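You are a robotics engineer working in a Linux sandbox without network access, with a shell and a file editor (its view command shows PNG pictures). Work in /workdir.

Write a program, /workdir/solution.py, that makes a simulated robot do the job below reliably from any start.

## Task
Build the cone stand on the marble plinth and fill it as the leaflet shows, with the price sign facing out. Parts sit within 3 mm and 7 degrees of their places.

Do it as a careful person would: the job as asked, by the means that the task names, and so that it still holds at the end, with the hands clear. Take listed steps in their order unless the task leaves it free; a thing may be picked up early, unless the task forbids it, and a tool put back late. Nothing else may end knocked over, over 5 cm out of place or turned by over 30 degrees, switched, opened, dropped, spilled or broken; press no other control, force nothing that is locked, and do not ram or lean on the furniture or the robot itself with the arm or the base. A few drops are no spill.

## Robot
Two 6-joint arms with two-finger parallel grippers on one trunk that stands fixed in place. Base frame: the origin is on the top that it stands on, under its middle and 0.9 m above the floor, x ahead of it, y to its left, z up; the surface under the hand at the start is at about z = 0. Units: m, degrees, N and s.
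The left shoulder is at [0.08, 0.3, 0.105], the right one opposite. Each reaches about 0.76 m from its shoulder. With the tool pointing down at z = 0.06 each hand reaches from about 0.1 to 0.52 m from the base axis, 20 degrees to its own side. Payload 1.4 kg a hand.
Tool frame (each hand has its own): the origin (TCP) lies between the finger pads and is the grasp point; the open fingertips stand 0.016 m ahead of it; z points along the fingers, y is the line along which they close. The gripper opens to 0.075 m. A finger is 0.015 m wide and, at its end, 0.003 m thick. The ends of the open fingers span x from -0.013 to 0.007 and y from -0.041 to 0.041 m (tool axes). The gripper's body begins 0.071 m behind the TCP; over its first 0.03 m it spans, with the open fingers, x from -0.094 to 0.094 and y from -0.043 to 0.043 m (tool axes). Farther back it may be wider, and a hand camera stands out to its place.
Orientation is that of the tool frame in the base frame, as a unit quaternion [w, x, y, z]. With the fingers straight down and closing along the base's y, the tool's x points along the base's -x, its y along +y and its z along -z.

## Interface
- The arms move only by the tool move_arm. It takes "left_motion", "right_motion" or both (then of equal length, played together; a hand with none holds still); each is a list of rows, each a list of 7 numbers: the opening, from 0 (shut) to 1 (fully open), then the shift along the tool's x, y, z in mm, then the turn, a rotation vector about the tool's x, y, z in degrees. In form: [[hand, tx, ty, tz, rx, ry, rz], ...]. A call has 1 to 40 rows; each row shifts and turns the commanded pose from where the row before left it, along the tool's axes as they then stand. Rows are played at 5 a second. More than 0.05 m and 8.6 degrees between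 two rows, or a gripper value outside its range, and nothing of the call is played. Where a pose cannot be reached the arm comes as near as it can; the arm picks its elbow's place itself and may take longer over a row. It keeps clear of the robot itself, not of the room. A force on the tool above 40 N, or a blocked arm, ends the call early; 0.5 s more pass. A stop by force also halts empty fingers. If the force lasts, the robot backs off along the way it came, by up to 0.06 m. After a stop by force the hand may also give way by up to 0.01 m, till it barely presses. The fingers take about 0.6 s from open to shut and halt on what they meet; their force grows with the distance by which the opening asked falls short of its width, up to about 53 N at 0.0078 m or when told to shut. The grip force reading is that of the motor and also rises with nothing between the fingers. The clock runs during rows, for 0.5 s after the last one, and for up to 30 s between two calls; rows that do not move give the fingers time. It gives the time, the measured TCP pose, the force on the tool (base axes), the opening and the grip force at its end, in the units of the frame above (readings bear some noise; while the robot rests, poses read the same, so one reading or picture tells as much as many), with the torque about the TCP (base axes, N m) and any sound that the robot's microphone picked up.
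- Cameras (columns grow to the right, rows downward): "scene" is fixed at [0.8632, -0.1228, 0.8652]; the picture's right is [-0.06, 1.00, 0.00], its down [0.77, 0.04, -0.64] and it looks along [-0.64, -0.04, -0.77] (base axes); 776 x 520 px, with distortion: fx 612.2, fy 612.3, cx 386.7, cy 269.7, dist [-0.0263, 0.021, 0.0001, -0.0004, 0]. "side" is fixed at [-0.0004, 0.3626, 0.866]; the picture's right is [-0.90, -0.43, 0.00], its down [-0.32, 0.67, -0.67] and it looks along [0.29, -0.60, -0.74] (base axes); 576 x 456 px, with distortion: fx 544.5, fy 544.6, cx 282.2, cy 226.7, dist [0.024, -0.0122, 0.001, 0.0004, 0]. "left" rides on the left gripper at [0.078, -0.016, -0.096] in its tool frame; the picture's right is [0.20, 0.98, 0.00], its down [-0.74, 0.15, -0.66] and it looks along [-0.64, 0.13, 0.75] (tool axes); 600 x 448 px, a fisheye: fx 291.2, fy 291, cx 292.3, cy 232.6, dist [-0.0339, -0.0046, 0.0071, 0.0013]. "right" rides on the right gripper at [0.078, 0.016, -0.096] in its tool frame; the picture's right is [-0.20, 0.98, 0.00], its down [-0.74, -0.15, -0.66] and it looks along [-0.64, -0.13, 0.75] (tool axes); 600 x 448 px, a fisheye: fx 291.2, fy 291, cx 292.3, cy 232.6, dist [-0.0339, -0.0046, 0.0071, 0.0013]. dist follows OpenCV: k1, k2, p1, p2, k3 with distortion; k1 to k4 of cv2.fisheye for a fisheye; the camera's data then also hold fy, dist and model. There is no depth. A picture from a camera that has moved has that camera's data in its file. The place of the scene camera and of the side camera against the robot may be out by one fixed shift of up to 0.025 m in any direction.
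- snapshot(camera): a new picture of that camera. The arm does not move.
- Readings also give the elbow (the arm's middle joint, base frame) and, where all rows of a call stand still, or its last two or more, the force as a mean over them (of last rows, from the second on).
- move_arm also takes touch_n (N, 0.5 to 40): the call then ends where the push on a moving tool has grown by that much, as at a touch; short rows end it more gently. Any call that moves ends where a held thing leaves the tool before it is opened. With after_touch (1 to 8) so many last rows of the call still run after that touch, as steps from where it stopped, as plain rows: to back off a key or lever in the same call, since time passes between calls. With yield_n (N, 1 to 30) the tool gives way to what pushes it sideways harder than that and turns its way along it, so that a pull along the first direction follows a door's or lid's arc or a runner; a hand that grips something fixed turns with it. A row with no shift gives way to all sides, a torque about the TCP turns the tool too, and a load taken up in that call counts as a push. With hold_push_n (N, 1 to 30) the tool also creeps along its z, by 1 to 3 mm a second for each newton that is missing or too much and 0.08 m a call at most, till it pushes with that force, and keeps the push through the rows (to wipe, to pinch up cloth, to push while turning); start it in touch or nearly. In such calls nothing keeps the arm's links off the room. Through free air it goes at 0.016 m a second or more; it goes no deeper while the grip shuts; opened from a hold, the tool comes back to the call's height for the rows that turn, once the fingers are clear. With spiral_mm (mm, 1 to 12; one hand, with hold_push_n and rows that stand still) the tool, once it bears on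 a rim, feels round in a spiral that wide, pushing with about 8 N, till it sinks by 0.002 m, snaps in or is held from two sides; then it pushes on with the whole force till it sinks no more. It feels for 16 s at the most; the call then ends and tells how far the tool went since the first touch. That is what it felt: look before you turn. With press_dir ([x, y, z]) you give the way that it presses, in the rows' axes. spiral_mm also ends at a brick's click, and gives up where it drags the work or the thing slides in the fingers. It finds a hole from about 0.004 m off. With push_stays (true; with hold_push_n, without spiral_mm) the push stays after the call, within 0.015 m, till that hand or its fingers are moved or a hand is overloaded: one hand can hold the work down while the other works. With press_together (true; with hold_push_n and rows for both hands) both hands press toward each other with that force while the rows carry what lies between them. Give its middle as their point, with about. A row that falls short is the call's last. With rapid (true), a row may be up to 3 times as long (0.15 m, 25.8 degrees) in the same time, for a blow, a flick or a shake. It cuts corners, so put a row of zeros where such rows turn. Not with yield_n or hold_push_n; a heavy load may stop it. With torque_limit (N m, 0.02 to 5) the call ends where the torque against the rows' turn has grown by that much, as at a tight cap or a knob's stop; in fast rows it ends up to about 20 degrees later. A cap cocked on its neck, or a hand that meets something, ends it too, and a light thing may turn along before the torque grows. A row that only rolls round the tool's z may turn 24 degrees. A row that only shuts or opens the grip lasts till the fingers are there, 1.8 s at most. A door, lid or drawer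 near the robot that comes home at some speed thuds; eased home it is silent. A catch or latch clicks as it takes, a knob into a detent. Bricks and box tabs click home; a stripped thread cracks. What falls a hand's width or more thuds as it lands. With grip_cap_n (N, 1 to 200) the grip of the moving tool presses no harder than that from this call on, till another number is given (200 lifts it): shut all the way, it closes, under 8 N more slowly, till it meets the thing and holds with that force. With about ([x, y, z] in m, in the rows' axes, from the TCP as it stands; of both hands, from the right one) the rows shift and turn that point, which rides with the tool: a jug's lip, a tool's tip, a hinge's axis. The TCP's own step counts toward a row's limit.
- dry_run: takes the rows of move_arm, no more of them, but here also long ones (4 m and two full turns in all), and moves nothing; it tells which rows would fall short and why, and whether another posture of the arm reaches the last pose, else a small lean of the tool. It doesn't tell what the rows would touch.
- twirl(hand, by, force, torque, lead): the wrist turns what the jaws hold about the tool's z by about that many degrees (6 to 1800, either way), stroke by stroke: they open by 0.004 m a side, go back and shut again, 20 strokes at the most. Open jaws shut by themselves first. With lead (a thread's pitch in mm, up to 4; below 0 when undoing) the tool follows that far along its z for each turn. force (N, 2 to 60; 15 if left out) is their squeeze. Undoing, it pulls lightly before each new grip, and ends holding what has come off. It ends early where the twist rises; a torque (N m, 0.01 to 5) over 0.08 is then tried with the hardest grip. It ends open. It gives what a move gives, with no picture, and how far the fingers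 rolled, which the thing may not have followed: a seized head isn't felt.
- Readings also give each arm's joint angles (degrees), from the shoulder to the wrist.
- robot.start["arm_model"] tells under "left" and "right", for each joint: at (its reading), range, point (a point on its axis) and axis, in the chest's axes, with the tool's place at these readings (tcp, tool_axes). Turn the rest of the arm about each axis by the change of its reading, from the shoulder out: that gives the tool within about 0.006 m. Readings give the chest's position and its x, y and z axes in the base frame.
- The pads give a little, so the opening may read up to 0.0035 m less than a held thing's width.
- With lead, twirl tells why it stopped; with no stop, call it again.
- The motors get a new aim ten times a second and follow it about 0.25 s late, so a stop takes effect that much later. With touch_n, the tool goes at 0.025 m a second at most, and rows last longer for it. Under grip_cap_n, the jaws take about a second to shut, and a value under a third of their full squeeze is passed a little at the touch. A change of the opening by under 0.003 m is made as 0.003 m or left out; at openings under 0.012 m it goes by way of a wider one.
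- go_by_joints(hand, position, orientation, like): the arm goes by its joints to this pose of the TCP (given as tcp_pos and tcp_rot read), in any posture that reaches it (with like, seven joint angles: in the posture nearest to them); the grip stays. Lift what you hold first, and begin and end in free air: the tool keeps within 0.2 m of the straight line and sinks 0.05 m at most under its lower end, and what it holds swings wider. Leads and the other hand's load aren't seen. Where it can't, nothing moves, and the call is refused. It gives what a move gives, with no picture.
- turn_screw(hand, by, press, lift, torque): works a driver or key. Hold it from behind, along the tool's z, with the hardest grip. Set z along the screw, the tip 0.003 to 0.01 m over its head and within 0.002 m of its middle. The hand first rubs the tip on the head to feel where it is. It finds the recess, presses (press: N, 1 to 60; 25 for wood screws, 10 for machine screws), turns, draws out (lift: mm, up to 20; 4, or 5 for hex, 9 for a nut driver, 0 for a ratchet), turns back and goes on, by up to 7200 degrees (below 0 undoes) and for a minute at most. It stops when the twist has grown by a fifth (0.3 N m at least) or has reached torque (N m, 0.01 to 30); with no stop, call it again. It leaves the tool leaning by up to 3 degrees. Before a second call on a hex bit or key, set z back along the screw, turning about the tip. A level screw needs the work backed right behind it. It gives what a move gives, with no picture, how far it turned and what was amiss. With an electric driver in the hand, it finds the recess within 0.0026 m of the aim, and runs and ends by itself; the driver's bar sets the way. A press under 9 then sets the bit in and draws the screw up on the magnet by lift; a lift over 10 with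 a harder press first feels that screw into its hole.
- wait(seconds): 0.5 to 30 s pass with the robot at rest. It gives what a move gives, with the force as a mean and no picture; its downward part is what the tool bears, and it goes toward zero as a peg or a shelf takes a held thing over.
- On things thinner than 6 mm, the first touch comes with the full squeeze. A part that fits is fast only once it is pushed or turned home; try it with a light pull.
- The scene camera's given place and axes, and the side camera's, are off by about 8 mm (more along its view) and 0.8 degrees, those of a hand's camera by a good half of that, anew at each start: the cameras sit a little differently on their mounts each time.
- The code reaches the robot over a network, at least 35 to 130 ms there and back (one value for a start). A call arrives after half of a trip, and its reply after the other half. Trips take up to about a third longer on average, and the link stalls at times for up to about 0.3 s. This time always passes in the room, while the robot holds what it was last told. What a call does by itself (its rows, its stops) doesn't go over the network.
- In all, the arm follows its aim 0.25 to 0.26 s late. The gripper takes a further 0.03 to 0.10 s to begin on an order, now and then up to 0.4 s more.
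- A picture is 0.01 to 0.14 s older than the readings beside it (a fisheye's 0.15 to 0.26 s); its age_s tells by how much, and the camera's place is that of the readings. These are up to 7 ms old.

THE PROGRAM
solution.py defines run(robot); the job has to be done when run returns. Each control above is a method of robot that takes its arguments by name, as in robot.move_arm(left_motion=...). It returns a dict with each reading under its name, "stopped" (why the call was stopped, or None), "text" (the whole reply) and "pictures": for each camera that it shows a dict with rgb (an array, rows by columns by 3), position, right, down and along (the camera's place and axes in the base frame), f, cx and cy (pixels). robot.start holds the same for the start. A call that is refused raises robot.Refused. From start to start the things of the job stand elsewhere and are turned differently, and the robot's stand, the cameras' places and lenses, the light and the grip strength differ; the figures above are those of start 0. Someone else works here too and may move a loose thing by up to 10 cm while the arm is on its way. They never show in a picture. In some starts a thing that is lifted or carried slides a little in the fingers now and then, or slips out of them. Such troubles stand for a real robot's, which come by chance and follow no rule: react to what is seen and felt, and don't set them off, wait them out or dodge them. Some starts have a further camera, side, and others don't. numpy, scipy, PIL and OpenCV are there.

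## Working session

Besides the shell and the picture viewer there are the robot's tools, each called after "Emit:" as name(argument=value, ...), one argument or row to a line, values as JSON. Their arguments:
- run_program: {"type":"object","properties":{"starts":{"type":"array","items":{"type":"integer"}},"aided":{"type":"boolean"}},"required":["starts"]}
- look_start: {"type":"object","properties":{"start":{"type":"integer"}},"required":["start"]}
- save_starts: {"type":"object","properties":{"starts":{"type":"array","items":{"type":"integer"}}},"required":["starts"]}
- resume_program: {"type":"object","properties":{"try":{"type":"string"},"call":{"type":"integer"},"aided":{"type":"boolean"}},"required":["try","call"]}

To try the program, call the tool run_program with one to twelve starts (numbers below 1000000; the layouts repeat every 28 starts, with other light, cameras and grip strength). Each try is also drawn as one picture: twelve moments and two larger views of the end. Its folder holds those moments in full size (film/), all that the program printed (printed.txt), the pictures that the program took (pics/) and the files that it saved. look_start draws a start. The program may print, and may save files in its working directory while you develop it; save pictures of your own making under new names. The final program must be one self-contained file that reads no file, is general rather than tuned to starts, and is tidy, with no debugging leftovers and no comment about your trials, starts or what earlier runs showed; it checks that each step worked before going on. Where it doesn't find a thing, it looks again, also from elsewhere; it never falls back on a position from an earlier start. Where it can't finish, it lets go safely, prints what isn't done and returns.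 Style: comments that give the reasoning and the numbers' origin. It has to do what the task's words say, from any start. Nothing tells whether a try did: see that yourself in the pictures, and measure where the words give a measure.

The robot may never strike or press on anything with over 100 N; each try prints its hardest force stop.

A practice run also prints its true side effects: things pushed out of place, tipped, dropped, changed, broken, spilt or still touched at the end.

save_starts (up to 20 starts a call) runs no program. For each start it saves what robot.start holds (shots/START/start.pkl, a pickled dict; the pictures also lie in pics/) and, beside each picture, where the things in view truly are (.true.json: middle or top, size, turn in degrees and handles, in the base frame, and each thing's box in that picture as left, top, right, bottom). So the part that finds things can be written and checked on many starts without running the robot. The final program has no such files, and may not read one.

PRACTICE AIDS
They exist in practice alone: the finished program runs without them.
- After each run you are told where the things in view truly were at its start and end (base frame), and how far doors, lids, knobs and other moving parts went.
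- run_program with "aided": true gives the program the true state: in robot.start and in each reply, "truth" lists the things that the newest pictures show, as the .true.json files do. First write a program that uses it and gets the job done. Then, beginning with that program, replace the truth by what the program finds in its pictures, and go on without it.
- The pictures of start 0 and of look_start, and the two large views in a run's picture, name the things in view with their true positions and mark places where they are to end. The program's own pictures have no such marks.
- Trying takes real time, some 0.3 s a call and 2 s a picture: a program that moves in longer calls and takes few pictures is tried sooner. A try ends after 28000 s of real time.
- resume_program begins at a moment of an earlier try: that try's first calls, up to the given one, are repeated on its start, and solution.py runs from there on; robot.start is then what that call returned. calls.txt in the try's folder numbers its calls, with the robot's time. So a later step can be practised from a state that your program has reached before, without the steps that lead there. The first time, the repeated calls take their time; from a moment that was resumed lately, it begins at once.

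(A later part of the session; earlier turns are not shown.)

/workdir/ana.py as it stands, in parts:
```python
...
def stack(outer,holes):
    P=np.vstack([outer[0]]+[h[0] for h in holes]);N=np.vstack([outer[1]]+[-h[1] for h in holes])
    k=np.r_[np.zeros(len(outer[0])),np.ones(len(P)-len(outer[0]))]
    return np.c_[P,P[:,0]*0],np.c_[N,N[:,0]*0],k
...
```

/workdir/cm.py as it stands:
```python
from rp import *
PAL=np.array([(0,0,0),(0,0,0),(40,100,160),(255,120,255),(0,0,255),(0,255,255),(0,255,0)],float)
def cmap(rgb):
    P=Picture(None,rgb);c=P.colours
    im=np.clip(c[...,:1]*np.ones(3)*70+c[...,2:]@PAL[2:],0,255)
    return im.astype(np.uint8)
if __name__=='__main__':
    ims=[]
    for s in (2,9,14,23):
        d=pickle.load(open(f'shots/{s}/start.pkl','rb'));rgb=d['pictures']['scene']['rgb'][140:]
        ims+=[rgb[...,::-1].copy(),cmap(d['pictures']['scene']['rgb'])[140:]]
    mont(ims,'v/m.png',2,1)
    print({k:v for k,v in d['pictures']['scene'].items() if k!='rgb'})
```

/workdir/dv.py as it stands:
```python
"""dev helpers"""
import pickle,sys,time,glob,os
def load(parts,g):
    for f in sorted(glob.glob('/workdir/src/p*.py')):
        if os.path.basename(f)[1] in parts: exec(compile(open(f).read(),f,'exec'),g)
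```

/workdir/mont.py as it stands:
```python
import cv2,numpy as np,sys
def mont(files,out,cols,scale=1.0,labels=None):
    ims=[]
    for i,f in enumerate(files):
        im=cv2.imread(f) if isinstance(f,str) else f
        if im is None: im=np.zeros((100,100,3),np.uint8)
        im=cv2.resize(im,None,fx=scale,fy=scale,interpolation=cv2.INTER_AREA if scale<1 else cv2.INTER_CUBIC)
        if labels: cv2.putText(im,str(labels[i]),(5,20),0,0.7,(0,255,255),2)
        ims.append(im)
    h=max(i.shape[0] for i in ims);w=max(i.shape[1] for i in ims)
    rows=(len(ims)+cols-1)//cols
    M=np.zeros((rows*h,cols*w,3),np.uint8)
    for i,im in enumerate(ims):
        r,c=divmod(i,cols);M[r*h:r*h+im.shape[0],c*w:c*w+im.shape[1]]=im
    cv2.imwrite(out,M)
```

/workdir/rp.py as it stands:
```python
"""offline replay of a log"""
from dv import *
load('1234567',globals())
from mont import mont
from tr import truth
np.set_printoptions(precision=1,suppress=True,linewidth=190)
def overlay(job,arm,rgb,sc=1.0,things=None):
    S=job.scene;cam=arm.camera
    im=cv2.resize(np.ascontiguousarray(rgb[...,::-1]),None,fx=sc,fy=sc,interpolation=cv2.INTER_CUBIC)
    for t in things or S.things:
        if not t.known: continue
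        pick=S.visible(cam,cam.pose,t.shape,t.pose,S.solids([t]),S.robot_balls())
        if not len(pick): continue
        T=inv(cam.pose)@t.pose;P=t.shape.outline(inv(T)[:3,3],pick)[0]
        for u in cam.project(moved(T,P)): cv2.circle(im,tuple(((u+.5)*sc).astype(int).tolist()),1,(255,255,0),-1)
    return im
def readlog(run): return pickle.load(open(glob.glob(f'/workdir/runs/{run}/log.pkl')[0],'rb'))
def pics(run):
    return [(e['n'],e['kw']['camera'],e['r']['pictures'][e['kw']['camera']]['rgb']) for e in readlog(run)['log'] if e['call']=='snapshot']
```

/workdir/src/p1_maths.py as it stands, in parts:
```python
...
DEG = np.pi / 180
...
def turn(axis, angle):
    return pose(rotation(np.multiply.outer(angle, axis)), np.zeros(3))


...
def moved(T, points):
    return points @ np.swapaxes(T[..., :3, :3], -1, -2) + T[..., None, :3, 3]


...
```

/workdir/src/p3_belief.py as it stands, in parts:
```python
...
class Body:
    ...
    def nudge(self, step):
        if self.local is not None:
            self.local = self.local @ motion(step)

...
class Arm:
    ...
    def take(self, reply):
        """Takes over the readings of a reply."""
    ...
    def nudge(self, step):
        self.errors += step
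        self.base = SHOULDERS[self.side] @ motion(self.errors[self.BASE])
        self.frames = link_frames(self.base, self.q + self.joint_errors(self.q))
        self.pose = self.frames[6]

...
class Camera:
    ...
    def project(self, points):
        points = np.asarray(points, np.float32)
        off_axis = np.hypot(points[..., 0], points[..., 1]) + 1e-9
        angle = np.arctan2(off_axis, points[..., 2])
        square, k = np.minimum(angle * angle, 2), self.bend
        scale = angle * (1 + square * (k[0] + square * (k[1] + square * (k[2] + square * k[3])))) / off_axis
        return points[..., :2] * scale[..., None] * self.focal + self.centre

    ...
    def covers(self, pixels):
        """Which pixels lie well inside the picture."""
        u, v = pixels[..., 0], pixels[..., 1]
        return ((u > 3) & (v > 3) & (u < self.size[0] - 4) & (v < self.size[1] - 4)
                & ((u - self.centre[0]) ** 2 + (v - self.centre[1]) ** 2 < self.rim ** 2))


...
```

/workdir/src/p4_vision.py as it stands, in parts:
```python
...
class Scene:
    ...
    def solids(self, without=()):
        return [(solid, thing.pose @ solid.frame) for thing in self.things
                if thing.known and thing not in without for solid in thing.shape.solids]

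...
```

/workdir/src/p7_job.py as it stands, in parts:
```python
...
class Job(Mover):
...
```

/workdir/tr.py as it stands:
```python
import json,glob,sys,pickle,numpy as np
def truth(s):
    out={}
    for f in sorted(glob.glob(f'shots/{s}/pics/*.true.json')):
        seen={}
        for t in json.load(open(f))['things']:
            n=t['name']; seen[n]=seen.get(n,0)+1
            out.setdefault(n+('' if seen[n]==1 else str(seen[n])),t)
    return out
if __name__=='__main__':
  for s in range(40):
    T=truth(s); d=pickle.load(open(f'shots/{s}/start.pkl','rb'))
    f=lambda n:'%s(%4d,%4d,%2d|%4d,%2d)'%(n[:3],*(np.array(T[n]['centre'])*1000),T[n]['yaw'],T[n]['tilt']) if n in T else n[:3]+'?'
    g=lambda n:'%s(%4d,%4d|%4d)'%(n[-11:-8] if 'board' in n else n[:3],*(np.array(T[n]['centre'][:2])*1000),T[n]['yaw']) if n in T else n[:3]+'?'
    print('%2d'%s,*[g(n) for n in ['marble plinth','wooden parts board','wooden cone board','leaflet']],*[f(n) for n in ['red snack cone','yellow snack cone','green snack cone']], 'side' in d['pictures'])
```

View /workdir/runs/010_start5/film.png

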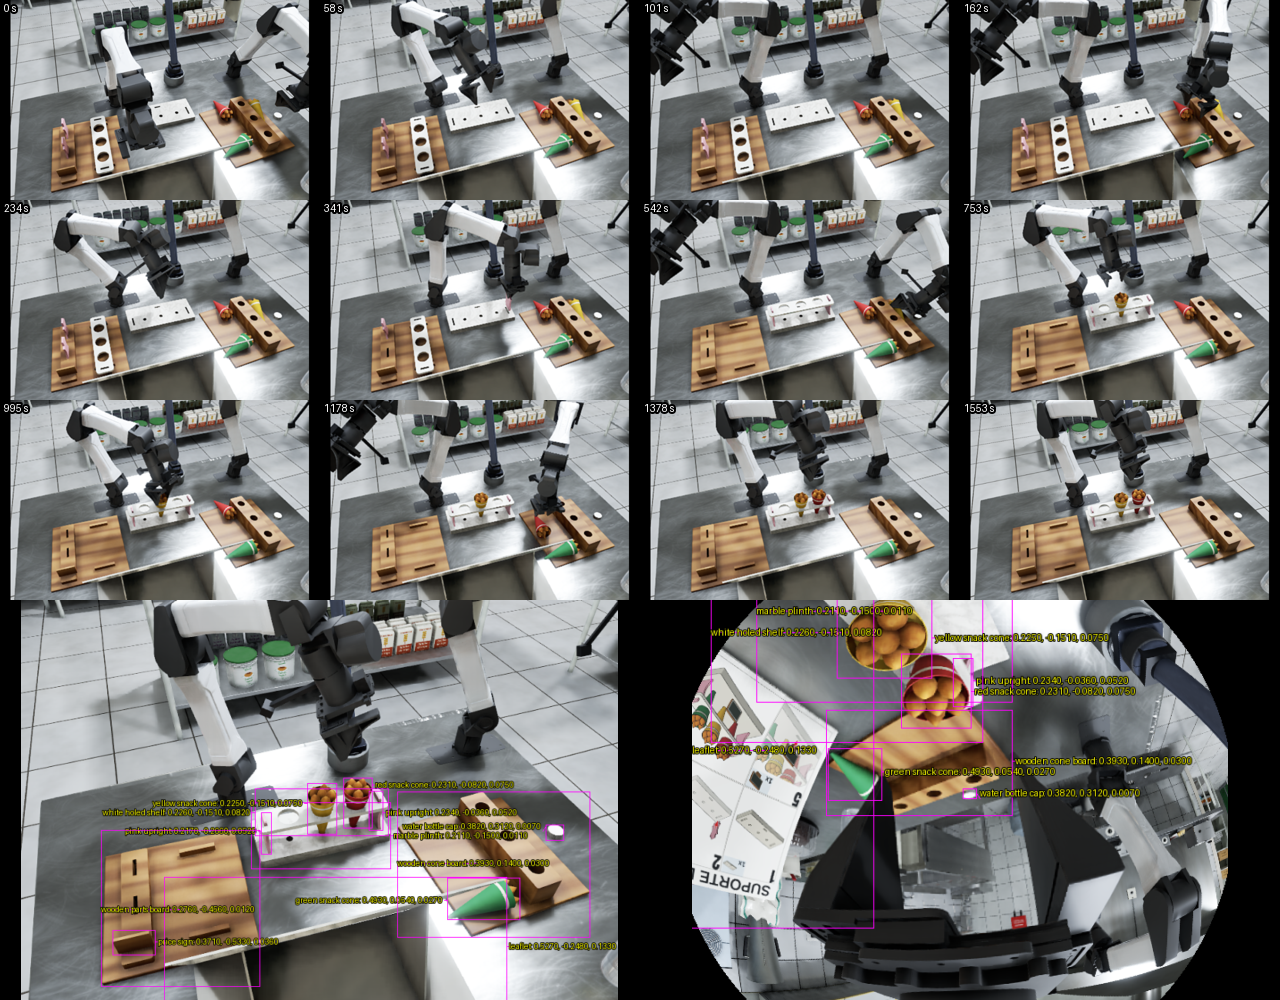

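```bash
cd /workdir; cat > t12.py <<'E'
import sys
from rp import *
run,a,b=sys.argv[1],int(sys.argv[2]),int(sys.argv[3])
L=readlog(run)['log']
for e,f in zip(L[a-1:b],L[a:b+1]):
    r=e['r']
    if e['call']=='snapshot':
        print(e['n'],'snap',e['kw'],*['%s %s|'%(t['name'][:9],np.round(np.array(t.get('middle',t.get('top')))*1000).astype(int)) for t in r.get('truth',[]) if len(sys.argv)>4 and sys.argv[4] in t['name']]);continue
    for s in ('left','right'):
        if s+'_motion' in e['kw']:
            rows=np.array(e['kw'][s+'_motion']);p=np.array(r[s+'_tcp_pos'])*1000
            print(e['n'],'%.1f'%r['clock'],s,len(rows),'g%.0f'%(rows[-1,0]*75),'sum',rows[:,1:].sum(0),'p',p,'cmd-read',f['cmd'][s][:3,3]-p,'F',r[s+'_force'],'q',np.degrees(f['q'][s]).round(),'gap',r[s+'_finger_gap'],r['stopped'],{k:v for k,v in e['kw'].items() if 'motion' not in k})
E
python t12.py 010_start5 527 534; python t12.py 010_start5 165 183 cone
```

```text
527 1440.9 right 4 g67 sum [ 0.  0. -0. -0. -0. -0.] p [155.2 -99.2 135.9] cmd-read [ 2.7 -1.1 -9.8] F [0.3, -0.6, 1.2] q [ 70. -35.  41. -37. -19. -52.] gap 0.0667 None {}
528 1448.7 right 35 g67 sum [-49.6 -51.7  -6.5 -16.9  14.8 -53. ] p [ 227.2 -109.3  164.5] cmd-read [ 2.4 -1.2 -9.4] F [-1.0, -0.1, -0.8] q [ 45. -14.  18. -25.  12.  23.] gap 0.0667 None {}
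529 snap {'camera': 'right'}
530 1450.1 right 2 g67 sum [-4.2  3.  -8.3  0.2  0.2  0.7] p [ 226.  -108.8  173.2] cmd-read [ 1.2 -0.5 -8.7] F [-0.6, -0.4, -1.6] q [ 45. -14.  16. -23.  12.  23.] gap 0.0667 None {}
531 1451.5 right 4 g67 sum [-0. -0.  0.  0.  0. -0.] p [ 226.  -108.8  173.2] cmd-read [ 1.2 -0.5 -8.7] F [-1.1, -1.2, -2.2] q [ 45. -14.  16. -23.  12.  23.] gap 0.0667 None {}
532 1452.6 right 2 g67 sum [-3.5  1.6 -7.9 -0.  -0.1  0.3] p [ 225.6 -108.5  181.3] cmd-read [ 0.4 -0.3 -8.1] F [0.0, -0.5, -0.7] q [ 45. -13.  14. -21.  12.  23.] gap 0.0667 None {}
533 1455.0 right 9 g67 sum [  2.2   2.  -44.7  -0.1  -0.1   0.1] p [ 217.4 -126.   220.5] cmd-read [ 1.6 -1.6 -7.3] F [-0.3, 0.2, -0.9] q [ 43. -14.   4. -11.  12.  24.] gap 0.0667 None {}
534 1463.6 right 39 g67 sum [ 86.1  10.4  59.    7.9 -18.9  93.3] p [ 154.  -143.4  134.3] cmd-read [  2.5  -1.9 -10.7] F [0.1, -0.2, 1.0] q [ 58. -54.  50. -31. -14. -82.] gap 0.0667 None {}
165 521.5 left 40 g75 sum [  94.2 -394.1  208.6   67.    50.5   63.2] p [388.7 273.1 116.6] cmd-read [ 1.1 -2.   0.2] F [-0.7, 1.4, -1.0] q [  2.  10.   6. -28. -20. -22.] gap 0.075 None {}
166 524.1 left 10 g75 sum [ -0.4 -61.4  48.6  10.    9.5  11.3] p [365.5 204.7  88.8] cmd-read [ 0.5 -2.7  0.2] F [-2.0, -0.2, -0.3] q [ -9.  16.   5. -24. -24. -26.] gap 0.075 None {}Traceback (most recent call last):
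  File "/workdir/t12.py", line 8, in <module>
    print(e['n'],'snap',e['kw'],*['%s %s|'%(t['name'][:9],np.round(np.array(t.get('middle',t.get('top')))*1000).astype(int)) for t in r.get('truth',[]) if len(sys.argv)>4 and sys.argv[4] in t['name']]);continue
                                                                   ~~~~~~~~~~~~~~~~~~~~~~~~~~~~~~~~~~~~~~^~~~~
TypeError: unsupported operand type(s) for *: 'NoneType' and 'int'
```

```bash
cd /workdir; python - <<'E'
from rp import *
L=readlog('010_start5')['log']
print([e['r'].get('truth') for e in L if e['call']=='snapshot'][20][:2])
for run in ('010_start5','010_start0'):
  L=readlog(run)['log']
  last={'left':np.zeros(3),'right':np.zeros(3)}
  for e,f in zip(L,L[1:]):
    for s in last:
        if s+'_motion' in e['kw']:
            d=f['cmd'][s][:3,3]-np.array(e['r'][s+'_tcp_pos'])*1000
            if norm(d-last[s])>4: print(run,e['n'],s,last[s],d,len(e['kw'][s+'_motion']),e['kw'][s+'_motion'][-1][0],e['r'][s+'_force'])
            last[s]=d
E
```

```text
[{'name': 'marble plinth', 'centre': [0.211, -0.15, 0.011], 'size': [0.27, 0.116, 0.022], 'yaw': -94.0, 'tilt': 0, 'foot_top_z': [0.0, 0.022]}, {'name': 'pink upright', 'centre': [0.191, -0.521, 0.054], 'size': [0.056, 0.006, 0.088], 'yaw': -4.0, 'tilt': 0, 'foot_top_z': [0.011, 0.098]}]
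010_start5 13 right [ 0.9 -1.3 -2.4] [ 2.1 -2.4  2.5] 19 1.0 [-2.2, 0.6, -0.3]
010_start5 15 right [ 2.1 -2.4  2.5] [-2.6 -0.2 -0.4] 24 1.0 [1.5, -0.1, 0.2]
010_start5 17 right [-2.6 -0.2 -0.4] [ 1.  -2.4  1.8] 40 1.0 [-0.4, -0.4, -4.1]
010_start5 18 right [ 1.  -2.4  1.8] [-1.9 -0.4 -2.9] 32 1.0 [-0.2, -0.1, 0.9]
010_start5 23 left [-2.9  0.6 -0.2] [ 0.8 -2.2 -0.1] 40 1.0 [-2.3, -0.9, -1.1]
010_start5 24 left [ 0.8 -2.2 -0.1] [-1.3 -0.4 -3.1] 39 1.0 [0.1, 0.3, -0.5]
010_start5 26 left [-1.3 -0.4 -3.1] [0.6 0.8 1.6] 40 1.0 [-0.3, -1.2, -0.4]
010_start5 45 right [ 0.2 -0.5  3. ] [-1.3  0.6 -1.1] 40 1.0 [-3.1, -0.2, -2.3]
010_start5 80 right [-0.5  0.3 -2.4] [ 0.2 -0.9  2. ] 9 0.0 [0.7, 0.7, 0.4]
010_start5 90 right [ 0.1 -1.9 -3.2] [  0.3  -1.6 -12.2] 10 0.0 [0.8, 1.9, 6.7]
010_start5 91 right [  0.3  -1.6 -12.2] [ 0.   0.1 -0.4] 3 0.0 [-0.1, 0.9, -0.9]
010_start5 97 right [-0.2  1.2  0.9] [-1.1  1.2 -4.5] 33 0.18666666666666668 [0.4, 0.7, 0.4]
010_start5 99 right [-1.1  1.2 -4.5] [-0.6 -0.7 -0.2] 40 0.18666666666666668 [3.3, 0.2, 0.9]
010_start5 124 right [ 1.  -0.9 -0.9] [ 0.5 -0.5 -7.8] 11 0.0 [0.9, 1.1, 7.6]
010_start5 125 right [ 0.5 -0.5 -7.8] [ 0.8  0.1 -0.2] 2 0.0 [-0.6, 0.9, 0.6]
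010_start5 143 right [ 0.1  0.2 -1.9] [ 2.3 -0.6  2.3] 9 0.0 [0.5, 0.0, -2.1]
010_start5 154 right [ 0.7  0.5 -1.5] [ 0.7  0.9 -9.2] 12 0.0 [0.4, 1.6, 7.5]
010_start5 155 right [ 0.7  0.9 -9.2] [ 0.1  0.2 -0.3] 2 0.0 [0.3, -1.1, 0.3]
010_start5 163 right [ 0.5  1.5 -2.3] [1.7 0.1 2.1] 40 0.8706666666666666 [-1.1, -0.1, -3.8]
010_start5 165 left [-1.4  1.3  1.2] [ 1.1 -2.   0.2] 40 1.0 [-0.7, 1.4, -1.0]
010_start5 178 left [ 0.4 -1.3  0.4] [ 0.4 -1.1  4.5] 9 0.0 [0.2, 0.2, -1.4]
010_start5 180 left [ 0.4 -1.1  4.5] [ 3.2 -2.4  1.8] 40 0.0 [2.1, -1.7, 1.1]
010_start5 195 right [ 0.  -1.2  2.4] [ 0.2  2.2 -2.2] 40 0.8706666666666666 [3.1, 0.0, 1.0]
010_start5 198 right [-0.1  2.2 -2.1] [-1.6  0.8  2.8] 40 0.8706666666666666 [0.4, -1.0, -0.6]
010_start5 201 left [ 0.5 -0.4  1.3] [ 0.7 -2.8 -3.9] 40 0.8933333333333333 [2.4, 1.0, 1.4]
010_start5 212 left [-0.8 -2.3 -2.3] [ 2.5 -4.1  8.1] 9 0.0 [-0.4, -0.1, -1.4]
010_start5 219 left [-0.8 -3.5  8.5] [ 0.  -4.1  2.6] 12 0.0 [0.1, 0.4, 0.5]
010_start5 253 right [ 0.   0.3 -5.6] [ 1.3  1.3 -0.7] 2 0.8213333333333334 [-0.7, -0.3, 0.1]
010_start5 256 right [ 0.8  0.6 -0.1] [-0.6 -0.4 -5.7] 33 0.8213333333333334 [0.9, -0.4, 0.3]
010_start5 274 right [ 2.3  2.  -3.5] [ 0.8  0.1 -6.9] 9 0.0 [1.4, 0.1, 1.7]
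010_start5 302 right [ 0.8  1.2 -3.3] [-0.3  0.1 -7.8] 34 0.8253333333333334 [0.8, 0.1, 0.9]
010_start5 305 right [-0.1  1.  -7. ] [ 3.3  3.  -5. ] 24 0.8933333333333333 [-1.3, -0.3, -0.8]
010_start5 323 right [ 0.7  2.1 -8.6] [ 1.9  2.9 -4.1] 2 0.8213333333333334 [-0.3, 0.9, -1.8]
010_start5 327 right [ 2.  -0.1 -6.8] [ -0.3  -1.4 -10.9] 40 0.8213333333333334 [2.4, -0.5, 1.2]
010_start5 348 right [ 1.8  0.2 -8.9] [ 2.5  1.6 -5.2] 2 0.8213333333333334 [-0.6, -1.1, -0.2]
010_start5 358 right [ 2.7  1.  -9.7] [ 1.9  1.4 -5. ] 2 0.8933333333333333 [-0.3, 0.5, -0.9]
010_start5 362 right [ 1.3 -0.1 -4.8] [ 1.8 -1.2 -9.2] 28 0.8933333333333333 [-0.1, 0.0, 0.7]
010_start5 385 right [ 1.7  0.1 -6.6] [  1.3  -2.9 -10.3] 38 0.8213333333333334 [2.2, 0.4, 0.1]
010_start5 387 right [  1.3  -2.9 -10.3] [ 3.8 -0.5 -6.7] 40 0.8213333333333334 [-1.9, 1.7, -1.9]
010_start5 390 left [-0.5 -2.1  1.6] [ 0.1 -1.3 -3.8] 40 0.8253333333333334 [-1.7, 1.0, -1.2]
010_start5 394 left [-1.6 -0.4 -2.4] [ 0.6 -0.6  1.9] 40 0.8253333333333334 [3.3, -0.9, 2.3]
010_start5 401 right [-0.2  1.4 -9.7] [ 0.   0.1 -5.3] 2 0.7466666666666667 [-0.2, 0.0, 0.2]
010_start5 405 right [ 1.  -0.6 -4. ] [ 1.4 -1.3 -8.1] 40 0.7466666666666667 [-1.6, 2.2, -3.1]
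010_start5 407 left [-0.5 -0.8  2.6] [ 0.5 -2.8 -1.7] 40 0.8253333333333334 [-1.6, 0.8, -1.1]
010_start5 419 left [ 1.  -2.3 -0.8] [ 1.8 -2.6  3.9] 9 0.0 [0.3, 0.9, -2.1]
010_start5 425 left [ 2.5 -5.   2. ] [ 0.4 -3.9 -2.2] 5 0.0 [1.0, 0.8, 0.5]
010_start5 433 left [ 0.3 -3.2  3.3] [-0.5 -2.4 -2.4] 38 0.5946666666666667 [0.0, 0.5, -0.2]
010_start5 448 left [-3.5 -3.3  4.1] [-0.1 -2.2 -0.6] 21 0.0 [-0.6, -0.2, -0.2]
010_start5 460 left [ 1.5 -1.8 -0.8] [-0.6 -0.2  2.3] 40 0.8173333333333332 [-1.6, -1.8, -1.8]
010_start5 510 right [  1.   -2.5 -11.3] [ 1.5 -0.2 -8. ] 2 0.8933333333333333 [-1.3, -0.6, -1.4]
010_start5 544 right [ 1.5 -2.4 -6.8] [  1.8  -2.2 -11.6] 19 0.8933333333333333 [0.0, 0.1, 1.0]
010_start5 553 right [ 1.6 -1.9 -8.3] [  3.7  -2.7 -11.9] 40 0.8933333333333333 [0.3, 1.0, 1.0]
010_start0 24 right [-1.9 -0.4 -1.8] [ 1.9 -1.7 -0.9] 29 1.0 [-0.4, -0.8, -0.6]
010_start0 26 right [ 1.9 -1.7 -0.9] [-2.3 -1.   0.3] 37 1.0 [0.0, 0.2, -0.9]
010_start0 27 left [-0.   2.3  1.5] [ 1. -3. -0.] 40 1.0 [-6.2, -0.7, -4.8]
010_start0 28 left [ 1. -3. -0.] [-0.3  0.7 -4.1] 40 1.0 [1.8, -0.6, 0.5]
010_start0 31 left [-0.2  0.7 -3.9] [-0.2  0.8  2.7] 24 1.0 [0.6, -2.6, 1.2]
010_start0 36 left [0.9 2.5 1.4] [ 0.8  0.5 -2.2] 40 1.0 [-1.0, 2.3, -0.6]
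010_start0 93 right [-0.1 -1.4 -2.2] [ 0.5 -0.9 -9.8] 11 0.0 [0.4, 0.0, 8.3]
010_start0 94 right [ 0.5 -0.9 -9.8] [ 0.2 -0.1 -1. ] 2 0.0 [-0.6, -2.2, 0.2]
010_start0 100 right [-0.4 -2.3  0.9] [-1.9 -3.5 -4.4] 34 0.18666666666666668 [0.0, 0.5, 0.2]
010_start0 125 right [-2.  -2.4 -1. ] [-1.7 -2.7 -8.3] 11 0.0 [1.5, 0.7, 3.4]
010_start0 126 right [-1.7 -2.7 -8.3] [-0.3 -0.8 -1. ] 2 0.0 [1.2, -0.3, -0.4]
010_start0 130 right [-2.2 -3.  -3.4] [-1.2 -4.4  1.7] 9 0.18666666666666668 [-1.0, 0.2, -0.2]
010_start0 132 right [-1.2 -4.4  1.7] [-3.3 -5.6 -3.6] 40 0.18666666666666668 [-0.6, -0.3, 1.4]
010_start0 159 right [-1.4 -3.7 -2.7] [ -0.5  -3.9 -10.6] 12 0.0 [1.3, 0.5, 6.4]
010_start0 160 right [ -0.5  -3.9 -10.6] [-0.1 -1.6 -1.3] 2 0.0 [-1.0, -1.4, -1.1]
010_start0 166 right [-3.3 -3.4  1.3] [-3.5 -2.  -2.8] 20 0.8720000000000001 [-0.9, -0.5, 0.1]
010_start0 168 right [-3.5 -2.  -2.8] [-2.3 -4.8  1.3] 40 0.8720000000000001 [2.3, 0.9, 0.8]
010_start0 171 left [ 1.1  0.4 -2.6] [-1.2  2.7 -0.1] 37 1.0 [0.3, -1.6, -0.6]
010_start0 182 left [-1.1  1.7 -2. ] [-0.3  1.2  6.3] 10 0.0 [-1.6, 0.2, -1.9]
010_start0 189 left [-1.5  1.6  4.6] [-0.5  0.7  0.4] 12 0.0 [-0.7, -0.3, -0.2]
010_start0 198 left [-1.8  1.3  3. ] [-3.   0.4 -1. ] 25 0.8106666666666666 [1.3, 0.1, 0.0]
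010_start0 199 right [-3.7 -3.6  1.9] [-4.4 -2.  -3.3] 40 0.8720000000000001 [0.1, -0.3, 1.6]
010_start0 211 right [-3.5 -3.2 -1.8] [-3.1 -2.6  2.9] 27 0.0 [-1.9, -0.3, -1.3]
010_start0 224 right [-3.  -2.5  2.2] [-4.3 -3.5 -2.7] 24 0.772 [0.3, 0.4, 0.6]
010_start0 250 right [-4.2 -4.5  2.4] [-6.5 -4.7 -2. ] 26 0.772 [-0.2, 0.4, 1.2]
010_start0 278 left [-3.   0.4 -1. ] [-0.4 -3.3 -0.4] 35 0.8106666666666666 [-0.3, 0.1, 0.8]
010_start0 288 left [ 0.1 -1.8  2.2] [-0.1 -2.   6.2] 10 0.0 [0.0, -0.2, -1.1]
010_start0 312 right [-5.1 -4.   1.6] [-7.  -5.7 -1.6] 24 0.8933333333333333 [0.2, 0.0, 0.7]
010_start0 386 right [-7.9 -4.5  0. ] [-9.9 -3.9 -3.6] 33 0.8146666666666667 [-0.5, 1.6, -1.1]
010_start0 398 right [-6.9 -5.2 -2.9] [-5.9 -2.2  0.8] 26 0.0 [0.0, -1.1, -2.6]
010_start0 412 right [-7.9 -2.2  1.7] [-9.2 -3.5 -1.9] 27 0.8173333333333332 [-0.7, 0.2, 0.2]
010_start0 434 right [-5.8 -0.4 -0.3] [-9.3 -2.9  0.3] 9 0.8146666666666667 [0.3, 0.2, -1.1]
010_start0 442 right [-7.2 -2.8 -1.2] [-6.8 -3.2 -5.3] 26 0.8933333333333333 [0.0, 0.5, 0.2]
010_start0 449 right [-6.3 -2.8 -2.7] [-5.  -2.8  1.4] 26 0.0 [-0.5, -1.1, -1.8]
010_start0 462 right [-5.5 -3.   0.9] [-6.5 -3.7 -4.2] 31 0.8186666666666668 [0.8, 0.6, 0.8]
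010_start0 464 right [-6.5 -3.7 -4.2] [-4.1 -4.  -0.5] 40 0.8186666666666668 [-0.8, 0.9, -0.9]
010_start0 467 left [-2.5  1.3  3.1] [ 0.6  1.6 -0.9] 40 0.8280000000000001 [-5.3, 0.8, -4.1]
010_start0 470 left [ 0.4  0.2 -3.4] [-0.3  3.3  0.6] 40 0.8280000000000001 [2.0, 0.8, 1.0]
010_start0 475 right [-5.4 -2.1 -2.8] [-5.7 -5.3 -7.3] 10 0.9066666666666666 [0.0, 0.2, 0.4]
010_start0 485 right [-4.9 -2.5 -0.8] [-3.4 -1.5  6.3] 10 0.0 [-0.3, -0.1, -0.8]
010_start0 487 right [-3.4 -1.5  6.3] [-6.5 -3.3  1.8] 40 0.0 [-0.1, 0.3, -1.7]
010_start0 504 right [-6.8 -4.6 -1.6] [-4.9 -6.8 -5.2] 10 0.8933333333333333 [0.7, 1.1, 0.2]
010_start0 552 right [-5.3 -4.8  1. ] [-5.6 -6.9 -2.8] 40 0.8173333333333332 [1.1, 1.0, 0.1]
010_start0 556 right [-6.3 -6.1 -3.5] [-4.1 -5.2  0.2] 40 0.8933333333333333 [2.0, 0.4, 1.9]
010_start0 603 right [-3.  -4.3 -0.9] [-5.5 -6.3  2.8] 9 0.8173333333333332 [0.5, 0.9, -1.2]
010_start0 605 right [-5.5 -6.3  2.8] [-5.3 -5.8 -3.4] 40 0.8173333333333332 [2.0, -0.7, 0.8]
010_start0 606 right [-5.3 -5.8 -3.4] [-5.5 -3.3 -0.4] 10 0.8173333333333332 [1.5, -0.6, -0.4]
010_start0 645 right [-5.1 -7.2 -1.3] [-3.7 -6.6  2.9] 26 0.0 [-1.2, -0.4, -1.4]
010_start0 651 right [-5.6 -8.2  2.4] [-3.7 -4.7  2.7] 12 0.0 [0.8, 1.0, 0.2]
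010_start0 657 right [-2.7 -5.1  0.5] [-3.9 -7.4  4.1] 9 0.8253333333333334 [-0.3, -0.1, -1.0]
010_start0 659 right [-3.9 -7.4  4.1] [-3.8 -7.1 -0.8] 40 0.8253333333333334 [-2.4, 0.6, 0.2]
010_start0 675 right [-4.7 -7.2 -3.7] [-3.2 -8.1  1.5] 10 0.0 [-0.5, 0.3, -0.7]
010_start0 686 right [-5.4 -7.8  0.2] [-6.1 -8.6 -7.5] 11 0.0 [-0.2, -2.6, 8.6]
010_start0 687 right [-6.1 -8.6 -7.5] [-0.2 -1.2 -0.3] 3 0.0 [-3.7, -4.1, 5.0]
010_start0 689 right [-0.2 -1.2 -0.3] [-3.9 -5.2 -2.3] 4 0.8666666666666667 [-1.4, -0.1, 1.8]
010_start0 693 right [-4.4 -7.   2. ] [-5.9 -8.3 -2.8] 40 0.8666666666666667 [-0.4, -0.2, 1.3]
010_start0 699 right [-4.3 -9.1  2.2] [-6.2 -6.5 -3.2] 40 0.8666666666666667 [-0.5, -0.9, -1.3]
010_start0 702 right [-7.2 -5.5 -1.8] [ -5.1 -10.8   1.9] 40 0.8666666666666667 [0.7, 0.6, -1.3]
```

```bash
cd /workdir; sed -i "s/t.get('middle',t.get('top'))/t['centre']/" t12.py; python t12.py 010_start5 167 183 cone; python - <<'E'
from rp import *
import matplotlib
E
python - <<'E'
from rp import *
for run in ('010_start5','010_start0'):
  L=readlog(run)['log'];D=[]
  for e,f in zip(L,L[1:]):
    s='right'
    if s+'_motion' in e['kw']:
        w,x,y,z=e['r'][s+'_tcp_rot'];R=Rotation.from_quat([x,y,z,w]).as_matrix()
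        D.append([e['n'],*(f['cmd'][s][:3,3]-np.array(e['r'][s+'_tcp_pos'])*1000),*np.degrees(Rotation.from_matrix(f['cmd'][s][:3,:3]@R.T).as_rotvec())*10])
  D=np.array(D)
  for i in range(0,len(D)-10,16): print(D[i:i+16].mean(0))
  print()
E
```

```text
167 snap {'camera': 'left'} red snack [279  99  27]| yellow sn [353 229  27]| green sna [471  52  27]| wooden co [393 140  30]|
168 527.9 left 4 g64 sum [ 0.  0.  0.  0.  0. -0.] p [365.7 203.5  88.8] cmd-read [ 0.3 -1.5  0.2] F [0.6, 1.1, 0.5] q [ -9.  16.   5. -24. -24. -26.] gap 0.0639 None {}
169 532.1 left 17 g64 sum [ 53.7  41.1 -13.    7.2   8.1 -38.1] p [330.7 260.   79.6] cmd-read [-0.1 -0.   0.3] F [-0.2, 0.9, 0.2] q [  6.  22.   6. -13. -26. -10.] gap 0.0639 None {}
170 snap {'camera': 'left'} red snack [279  99  27]| yellow sn [353 229  27]| green sna [471  52  27]| wooden co [393 140  30]|
171 534.1 left 5 g64 sum [ 1.  -0.3 19.3  0.6  0.1 -1.2] p [324.9 252.4  64. ] cmd-read [ 1.1 -1.8 -0.4] F [1.2, 0.4, 0.3] q [  5.  22.  10. -17. -27.  -8.] gap 0.0639 None {}
172 535.3 left 3 g64 sum [-1.4 -1.4  1.2 -0.5 -0.2  0.7] p [325.4 249.8  63.5] cmd-read [ 1.8 -1.1 -0.6] F [-1.9, 0.0, 0.2] q [  5.  22.  10. -18. -27.  -7.] gap 0.0639 None {}
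173 snap {'camera': 'left'} red snack [279  99  27]| yellow sn [353 229  27]| green sna [471  52  27]| wooden co [393 140  30]|
174 537.5 left 6 g64 sum [ 0.8 -0.9 25.1 -0.2 -0.2  0.6] p [321.7 238.2  41.9] cmd-read [ 0.2 -2.2 -0. ] F [0.4, 1.3, 0.2] q [  3.  22.  15. -24. -27.  -5.] gap 0.0639 None {}
175 538.8 left 3 g64 sum [ 1.4 -0.8  0.1  0.4  0.1  0. ] p [320.2 237.5  41.7] cmd-read [ 0.3 -2.2  0.7] F [1.0, 0.3, 0.7] q [  2.  22.  15. -24. -28.  -6.] gap 0.0639 None {}
176 snap {'camera': 'left'} red snack [279  99  27]| yellow sn [353 229  27]| green sna [471  52  27]| wooden co [393 140  30]|
177 541.6 left 4 g0 sum [-0. -0.  0.  0.  0.  0.] p [320.1 236.6  42. ] cmd-read [ 0.4 -1.3  0.4] F [-1.4, 0.8, 0.3] q [  2.  22.  15. -24. -28.  -5.] gap 0.0502 None {'grip_cap_n': 14}
178 544.0 left 9 g0 sum [  4.9 -13.2 -24.2   0.    0.   -0. ] p [320.4 236.6  65.9] cmd-read [ 0.4 -1.1  4.5] F [0.2, 0.2, -1.4] q [  2.  21.  11. -19. -28.  -5.] gap 0.0502 None {}
179 snap {'camera': 'left'} red snack [278 109  27]| yellow sn [353 228  51]| green sna [493  54  27]| wooden co [393 140  30]|
180 554.3 left 40 g0 sum [-217.9  -46.7  -53.   -38.3  -15.7   71.6] p [439.2 103.9 131.4] cmd-read [ 3.2 -2.4  1.8] F [2.1, -1.7, 1.1] q [-34.  28. -21. -23.   9. -35.] gap 0.0502 None {}
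181 560.7 left 29 g0 sum [-156.4  -99.4   37.3   -0.6    4.3   38.4] p [371.8 -52.3  66.2] cmd-read [ 1.2 -1.3  1. ] F [-1.1, 2.8, -1.0] q [-59.  47. -34. -20.  19. -48.] gap 0.0502 None {}
182 snap {'camera': 'left'} red snack [278 109  27]| yellow sn [374 -71  40]| green sna [493  54  27]| wooden co [393 140  30]|
183 562.3 left 3 g0 sum [-3.6  4.5 -0.6 -0.6 -0.8  0.8] p [375.2 -56.8  67. ] cmd-read [ 0.8 -1.6  1.6] F [0.4, -1.0, 0.2] q [-59.  47. -35. -21.  19. -49.] gap 0.0502 None {}
[20.6 -0.3 -0.6  0.1 -0.2 -0.3 -1.2]
[62.2  0.6  0.4 -0.6  0.1  0.7  0.3]
[87.3 -0.  -0.2 -2.3 -1.9 -0.4  0.3]
[112.   -0.4  -0.2  -1.5  -2.4  -1.7   0.4]
[137.2   0.6   0.5  -0.4  -0.8  -2.1   1.2]
[176.4   0.    0.7  -1.   -1.   -0.9   0.2]
[244.4   0.4   1.2  -2.6  -0.9  -3.9   1.2]
[270.4   1.1   0.6  -4.5  -0.4  -4.    1.3]
[296.6   1.3   1.8  -5.9   1.9  -4.3   2.2]
[321.9   1.4   2.4  -6.9   3.7  -1.8  -1.6]
[347.3   2.1   1.3  -7.4   3.1  -1.6   1.8]
[371.6   2.3   0.4  -7.7   2.   -2.8   2.1]
[409.6   1.4  -0.8  -8.3   0.8  -1.6   1.4]
[475.8   1.3  -0.2  -8.8   2.   -1.8   0.9]
[496.2   1.7  -1.   -9.3   1.6  -1.5   0.9]
[516.2   2.   -1.3  -9.6   1.4  -2.7   0.8]
[536.4   1.9  -1.3  -9.3   0.7  -2.4   1.1]
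[556.4   2.3  -1.7  -9.6   0.4  -3.    1.2]

[26.  -1.  -1.  -0.9  0.2  2.   0.3]
[68.6 -1.2 -1.5 -2.8  4.4  0.9 -0.6]
[93.2 -0.9 -2.  -2.4  0.  -0.5 -1.2]
[117.6  -1.5  -2.1  -2.9   2.6  -0.4   0.1]
[142.5  -2.1  -3.9  -1.3   0.8  -1.1  -0.9]
[177.5  -2.6  -3.   -2.2   0.6  -0.4  -0.5]
[220.3  -3.5  -2.6  -0.4   2.7  -1.2  -0.8]
[245.   -5.2  -3.7  -0.4   4.5  -0.4  -1. ]
[275.8  -5.7  -4.    0.4   4.4  -0.1  -0.9]
[322.7  -5.3  -4.3  -0.4   3.1  -0.6  -0. ]
[346.4  -4.6  -4.4  -0.9   4.4  -1.1   0.8]
[371.   -5.9  -3.9  -1.1   2.8  -1.6  -0.8]
[396.2  -7.   -3.4  -1.6   4.6  -1.6  -0.7]
[421.1  -6.7  -1.5  -1.2   3.3  -2.   -0.1]
[445.6  -6.4  -3.1  -2.    4.7  -2.4  -0.1]
[472.1  -5.3  -3.6  -2.4   1.   -2.7  -0. ]
[496.5  -5.6  -4.2  -1.1   6.   -2.   -0.5]
[520.7  -4.9  -4.3  -2.1   5.2  -3.6   1.6]
[545.   -5.4  -5.3  -1.9   5.   -1.3   1.8]
[568.8  -4.8  -4.4  -1.5   5.2  -1.9   2. ]
[593.9  -4.1  -5.1  -0.8   4.9  -2.1   1.1]
[617.4  -4.1  -5.5  -0.5   4.2  -1.5   1.8]
[641.4  -4.4  -6.2   0.4   6.5  -1.6   1.5]
[665.6  -3.7  -7.   -1.    3.2  -0.2   0.2]
[689.2  -4.7  -6.8  -0.7   3.2  -0.1   1.4]
Traceback (most recent call last):
  File "<stdin>", line 2, in <module>
ModuleNotFoundError: No module named 'matplotlib'
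```

```bash
cd /workdir; python - <<'E'
from rp import *
import json
for n in (2,3,8,10,15,17,24,25,27):
    T=json.load(open(glob.glob(f'shots/{n}/pics/*scene.true.json')[0]))
    T=T if isinstance(T,list) else T['things']
    b=[t for t in T if 'cone board' in t['name']]
    for t in T:
        if 'snack' in t['name'] and t['centre'][2]>0.04:
            d=(np.array(t['centre'])-b[0]['centre'])*1000
            print(n,t['name'],t['centre'],t['tilt'],(turn(Z,-b[0]['yaw']*DEG)[:3,:3]@d))
E
python - <<'E'
import sys; sys.path.insert(0,'/workdir')
from rp import *
# leaflet, unwarped, from several starts
ims=[]
for run in ('008_start0','008_start5','008_start21','008_start27','009_start3','009_start11','010_start0','010_start5'):
    D=readlog(run);job=Job(type('R',(),{'start':D['start']})());best=None
    fin=[e for e in D['log'] if 'things' in e and 'leaflet' in e['things']]
    if not fin: print(run,'no');continue
    for e in fin:
        if e['call']!='snapshot' or e['kw']['camera']=='scene': continue
        arm=[a for a in job.arms if a.side==e['kw']['camera']][0];arm.q=e['q'][arm.side];arm.errors=e['err'][arm.side].copy();arm.nudge(0)
        T=inv(arm.camera.pose)@e['things']['leaflet'][2]@job.leaflet.shape.solids[0].frame
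        u,v=np.meshgrid(np.arange(-210,210,1.),np.arange(300,0,-1.));P=moved(T,np.stack([u,v,0*u],-1));px=arm.camera.project(P)
        c=arm.camera.covers(px);area=abs(np.cross(np.pad(px[1:,1:]-px[1:,:-1],((0,0),(0,0),(0,1))),np.pad(px[1:,1:]-px[:-1,1:],((0,0),(0,0),(0,1))))[...,2])
        im=cv2.remap(e['r']['pictures'][arm.side]['rgb'],px,None,cv2.INTER_CUBIC)
        s=(np.minimum(area,1)*c[1:,1:]*(im[1:,1:].max(2)>100))[100:,140:].sum()
        if best is None or s>best[0]: best=(s,im)
    ims.append(best[1][...,::-1])
while len(ims)%3: ims.append(ims[0]*0)
cv2.imwrite('/workdir/v/leaf.png',np.vstack([np.hstack(ims[i:i+3]) for i in range(0,len(ims),3)]))
E
```

```text
2 red snack cone [0.567, 0.35, 0.067] 0 [ 24.4 164.5  37. ]
3 yellow snack cone [0.56, 0.205, 0.067] 0 [-50. 157.  37.]
8 yellow snack cone [0.568, 0.371, 0.067] 0 [-16. 165.  37.]
10 red snack cone [0.549, 0.199, 0.067] 0 [-44. 146.  37.]
15 red snack cone [0.27, 0.018, 0.067] 0 [ 137. -133.   37.]
17 green snack cone [0.559, 0.222, 0.067] 0 [-67. 156.  37.]
24 green snack cone [0.555, 0.169, 0.067] 0 [-16. 164.  37.]
25 red snack cone [0.568, 0.118, 0.067] 0 [ 37. 165.  37.]
27 green snack cone [0.272, 0.145, 0.077] 0 [  10. -131.   47.]Traceback (most recent call last):
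  File "<stdin>", line 11, in <module>
KeyError: 'q'
```

View /workdir/v/leaf.png

```text
The path /workdir/v/leaf.png does not exist. Please provide a valid path.
```

```bash
cd /workdir; python - <<'E'
import sys; sys.path.insert(0,'/workdir')
from rp import *
ims=[]
for run in ('008_start21','008_start27','009_start3','009_start11','010_start0','010_start5'):
    D=readlog(run);job=Job(type('R',(),{'start':D['start']})());best=None
    last=D['start']
    for e in D['log']:
        if 'left_tcp_pos' in e['r']: last=e['r']
        if e['call']!='snapshot' or e['kw']['camera']=='scene' or 'err' not in e: continue
        lf=[t for t in e['r'].get('truth',[]) if t['name']=='leaflet']
        known=[f for f in D['log'] if 'leaflet' in f.get('things',{})]
        if not known: continue
        arm=[a for a in job.arms if a.side==e['kw']['camera']][0];arm.take(last);arm.errors=known[-1]['err'][arm.side].copy();arm.nudge(0)
        T=inv(arm.camera.pose)@known[-1]['things']['leaflet'][-1]@job.leaflet.shape.solids[0].frame
        u,v=np.meshgrid(np.arange(-210,210,1.),np.arange(300,0,-1.));P=moved(T,np.stack([u,v,0*u],-1));px=arm.camera.project(P)
        c=arm.camera.covers(px);area=abs(np.cross(np.pad(px[1:,1:]-px[1:,:-1],((0,0),(0,0),(0,1))),np.pad(px[1:,1:]-px[:-1,1:],((0,0),(0,0),(0,1))))[...,2])
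        im=cv2.remap(e['r']['pictures'][arm.side]['rgb'],px,None,cv2.INTER_CUBIC)
        s=(np.minimum(area,1)*c[1:,1:]*(im[1:,1:].max(2)>100))[100:,140:].sum()
        if best is None or s>best[0]: best=(s,im)
    if best: ims.append(best[1][...,::-1]); print(run)
while len(ims)%3: ims.append(ims[0]*0)
cv2.imwrite('/workdir/v/leaf.png',np.vstack([np.hstack(ims[i:i+3]) for i in range(0,len(ims),3)]))
E
```

```text
008_start21
008_start27
010_start0
010_start5
```

View /workdir/v/leaf.png

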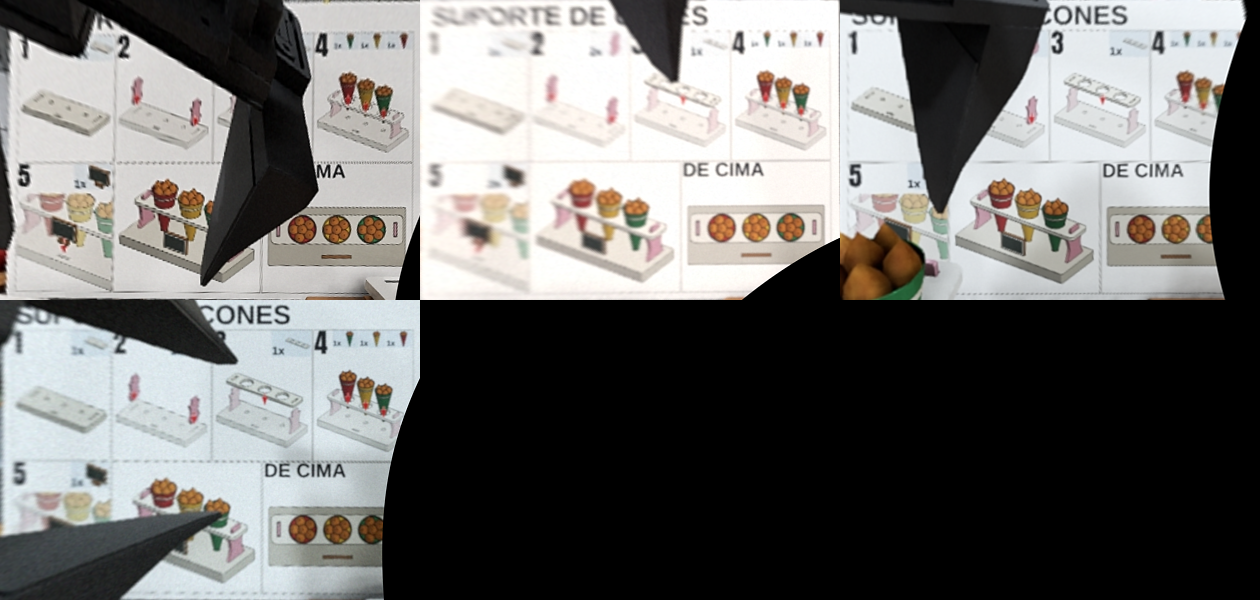

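```bash
cd /workdir; cat dv.py mont.py t9.py t6.py
```

```text
"""dev helpers"""
import pickle,sys,time,glob,os
def load(parts,g):
    for f in sorted(glob.glob('/workdir/src/p*.py')):
        if os.path.basename(f)[1] in parts: exec(compile(open(f).read(),f,'exec'),g)
import cv2,numpy as np,sys
def mont(files,out,cols,scale=1.0,labels=None):
    ims=[]
    for i,f in enumerate(files):
        im=cv2.imread(f) if isinstance(f,str) else f
        if im is None: im=np.zeros((100,100,3),np.uint8)
        im=cv2.resize(im,None,fx=scale,fy=scale,interpolation=cv2.INTER_AREA if scale<1 else cv2.INTER_CUBIC)
        if labels: cv2.putText(im,str(labels[i]),(5,20),0,0.7,(0,255,255),2)
        ims.append(im)
    h=max(i.shape[0] for i in ims);w=max(i.shape[1] for i in ims)
    rows=(len(ims)+cols-1)//cols
    M=np.zeros((rows*h,cols*w,3),np.uint8)
    for i,im in enumerate(ims):
        r,c=divmod(i,cols);M[r*h:r*h+im.shape[0],c*w:c*w+im.shape[1]]=im
    cv2.imwrite(out,M)
from t6 import *
from cm import cmap
ims=[];want=set(map(int,sys.argv[2:]))
def each(job,e,cam,rgb):
    if e['n'] in want: ims.extend([overlay(job,type('A',(),dict(camera=cam)),rgb),cmap(rgb)])
replay(sys.argv[1],False,max(want),each)
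mont(ims,'v/m.png',4 if len(ims)>4 else 2,.8 if len(ims)>4 else 1.2)
from t5 import *
import rp
rp.standard_grasps=lambda *a:None
def short(t): return ''.join(w[:2] for w in t.name.split())
NOTES=[];FITS=[]
_fit,_track,_detect=Scene.fit,Scene.track,Scene.detect
def fit_(s,p,t,*a):
    f=_fit(s,p,t,*a);f.thing=t;FITS.append(f);return f
def track_(s,p,t):
    FITS.clear();r=_track(s,p,t)
    if FITS and FITS[0].expected>=20: NOTES.append(short(t)+{True:'+',False:'-',None:'?'}[r]+'>'.join('%d/%d'%(f.matched,f.expected) for f in FITS))
    if r: KEEP.append((t,p,FITS[-1]))
    return r
def detect_(s,p,t,*a):
    FITS.clear();r=_detect(s,p,t,*a)
    if r: NOTES.append('DET[%s %s]'%(short(t),t.pose[:3,3]))
    return r
KEEP=[]
Scene.fit,Scene.track,Scene.detect=fit_,track_,detect_
def truth_of(e,T):
    for t in e.get('truth') or []: T[t['name']]=t
def replay(run,verbose=True,upto=10**9,each=None):
    d=readlog(run);r=R();r.start=d['start'];job=Job(r);S=job.scene;T={};truth_of(r.start,T)
    cams={a.side:a.camera for a in S.arms};cams['scene']=S.overview
    S.study(Picture(S.overview,r.start['pictures']['scene']['rgb']))
    for e in d['log']:
        if e['n']>upto: break
        truth_of(e['r'],T)
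        if e['call']=='snapshot':
            c=e['kw']['camera'];NOTES.clear();rgb=e['r']['pictures'][c]['rgb'];S.study(Picture(cams[c],rgb))
            if verbose: print('#%d'%e['n'],c[0],*NOTES)
            if each: each(job,e,cams[c],rgb)
        elif 'left_tcp_pos' in e['r']:
            for a in S.arms: a.take(e['r'])
    return job,T
if __name__=='__main__':
    for run in sys.argv[1:]:
        job,T=replay(run);print(run,errs(job,T))
```

```bash
cd /workdir; cat > sh.py <<'E'
"""show logged pictures with the believed outlines: sh.py run n1 n2 ... (state after the picture)"""
from rp import *
import rp
from cm import cmap
class R: pass
_jobs={}
def newjob(D):
    r=R();r.start=D['start'];r.Refused=Exception;return Job(r)
def restore(job,L,n,after=False):
    """state just before call n (after: just before the next call)"""
    e=L[n-1+after];S=job.scene;names={t.name:t for t in S.things};names.update({a.side:a for a in S.arms});names[None]=None
    last=[f['r'] for f in L[:n-1+after] if 'left_tcp_pos' in f['r']]
    for a in S.arms:
        a.q=None
        if last: a.take(last[-1])
        a.q=e['q'][a.side];a.errors=e['err'][a.side].copy();a.nudge(0);a.held=None;a.command=e['cmd'][a.side]
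    S.overview.local=e['over']
    for t in S.things:
        t.misses,t.confirmed=e.get('flags',{}).get(t.name,(0,True))
        if t.name in e['things']:
            c,t.local,_=e['things'][t.name];t.carrier=names[c]
            if t.held: t.carrier.held=t
        elif t.carrier is None or t.carrier.known: t.local=None
    S.belief.cov=[f['cov'] for f in L[:n+after] if 'cov' in f][-1].copy()
    return e
def camera_of(job,name): return job.scene.overview if name=='scene' else [a for a in job.arms if a.side==name][0].camera
def show(job,L,n,sc=1.0,after=True):
    restore(job,L,n,after);c=L[n-1]['kw']['camera'];rgb=L[n-1]['r']['pictures'][c]['rgb']
    im=overlay(job,type('A',(),dict(camera=camera_of(job,c))),rgb,sc);cv2.putText(im,str(n),(5,20),0,.7,(0,255,255),2);return im
if __name__=='__main__':
    D=readlog(sys.argv[1]);L=D['log'];job=newjob(D);ns=[int(a) for a in sys.argv[2:] if a.isdigit()];ims=[]
    for n in ns:
        ims.append(show(job,L,n,1.1 if len(ns)<=4 else .85))
        if 'c' in sys.argv: ims.append(cv2.resize(cmap(L[n-1]['r']['pictures'][L[n-1]['kw']['camera']]['rgb']),ims[-1].shape[1::-1]))
    mont(ims,'v/m.png',2 if len(ims)<=4 else 3)
E
python sh.py 010_start0 161 165 679 682 688 692 695 698 701
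```

```text
(no output)
```

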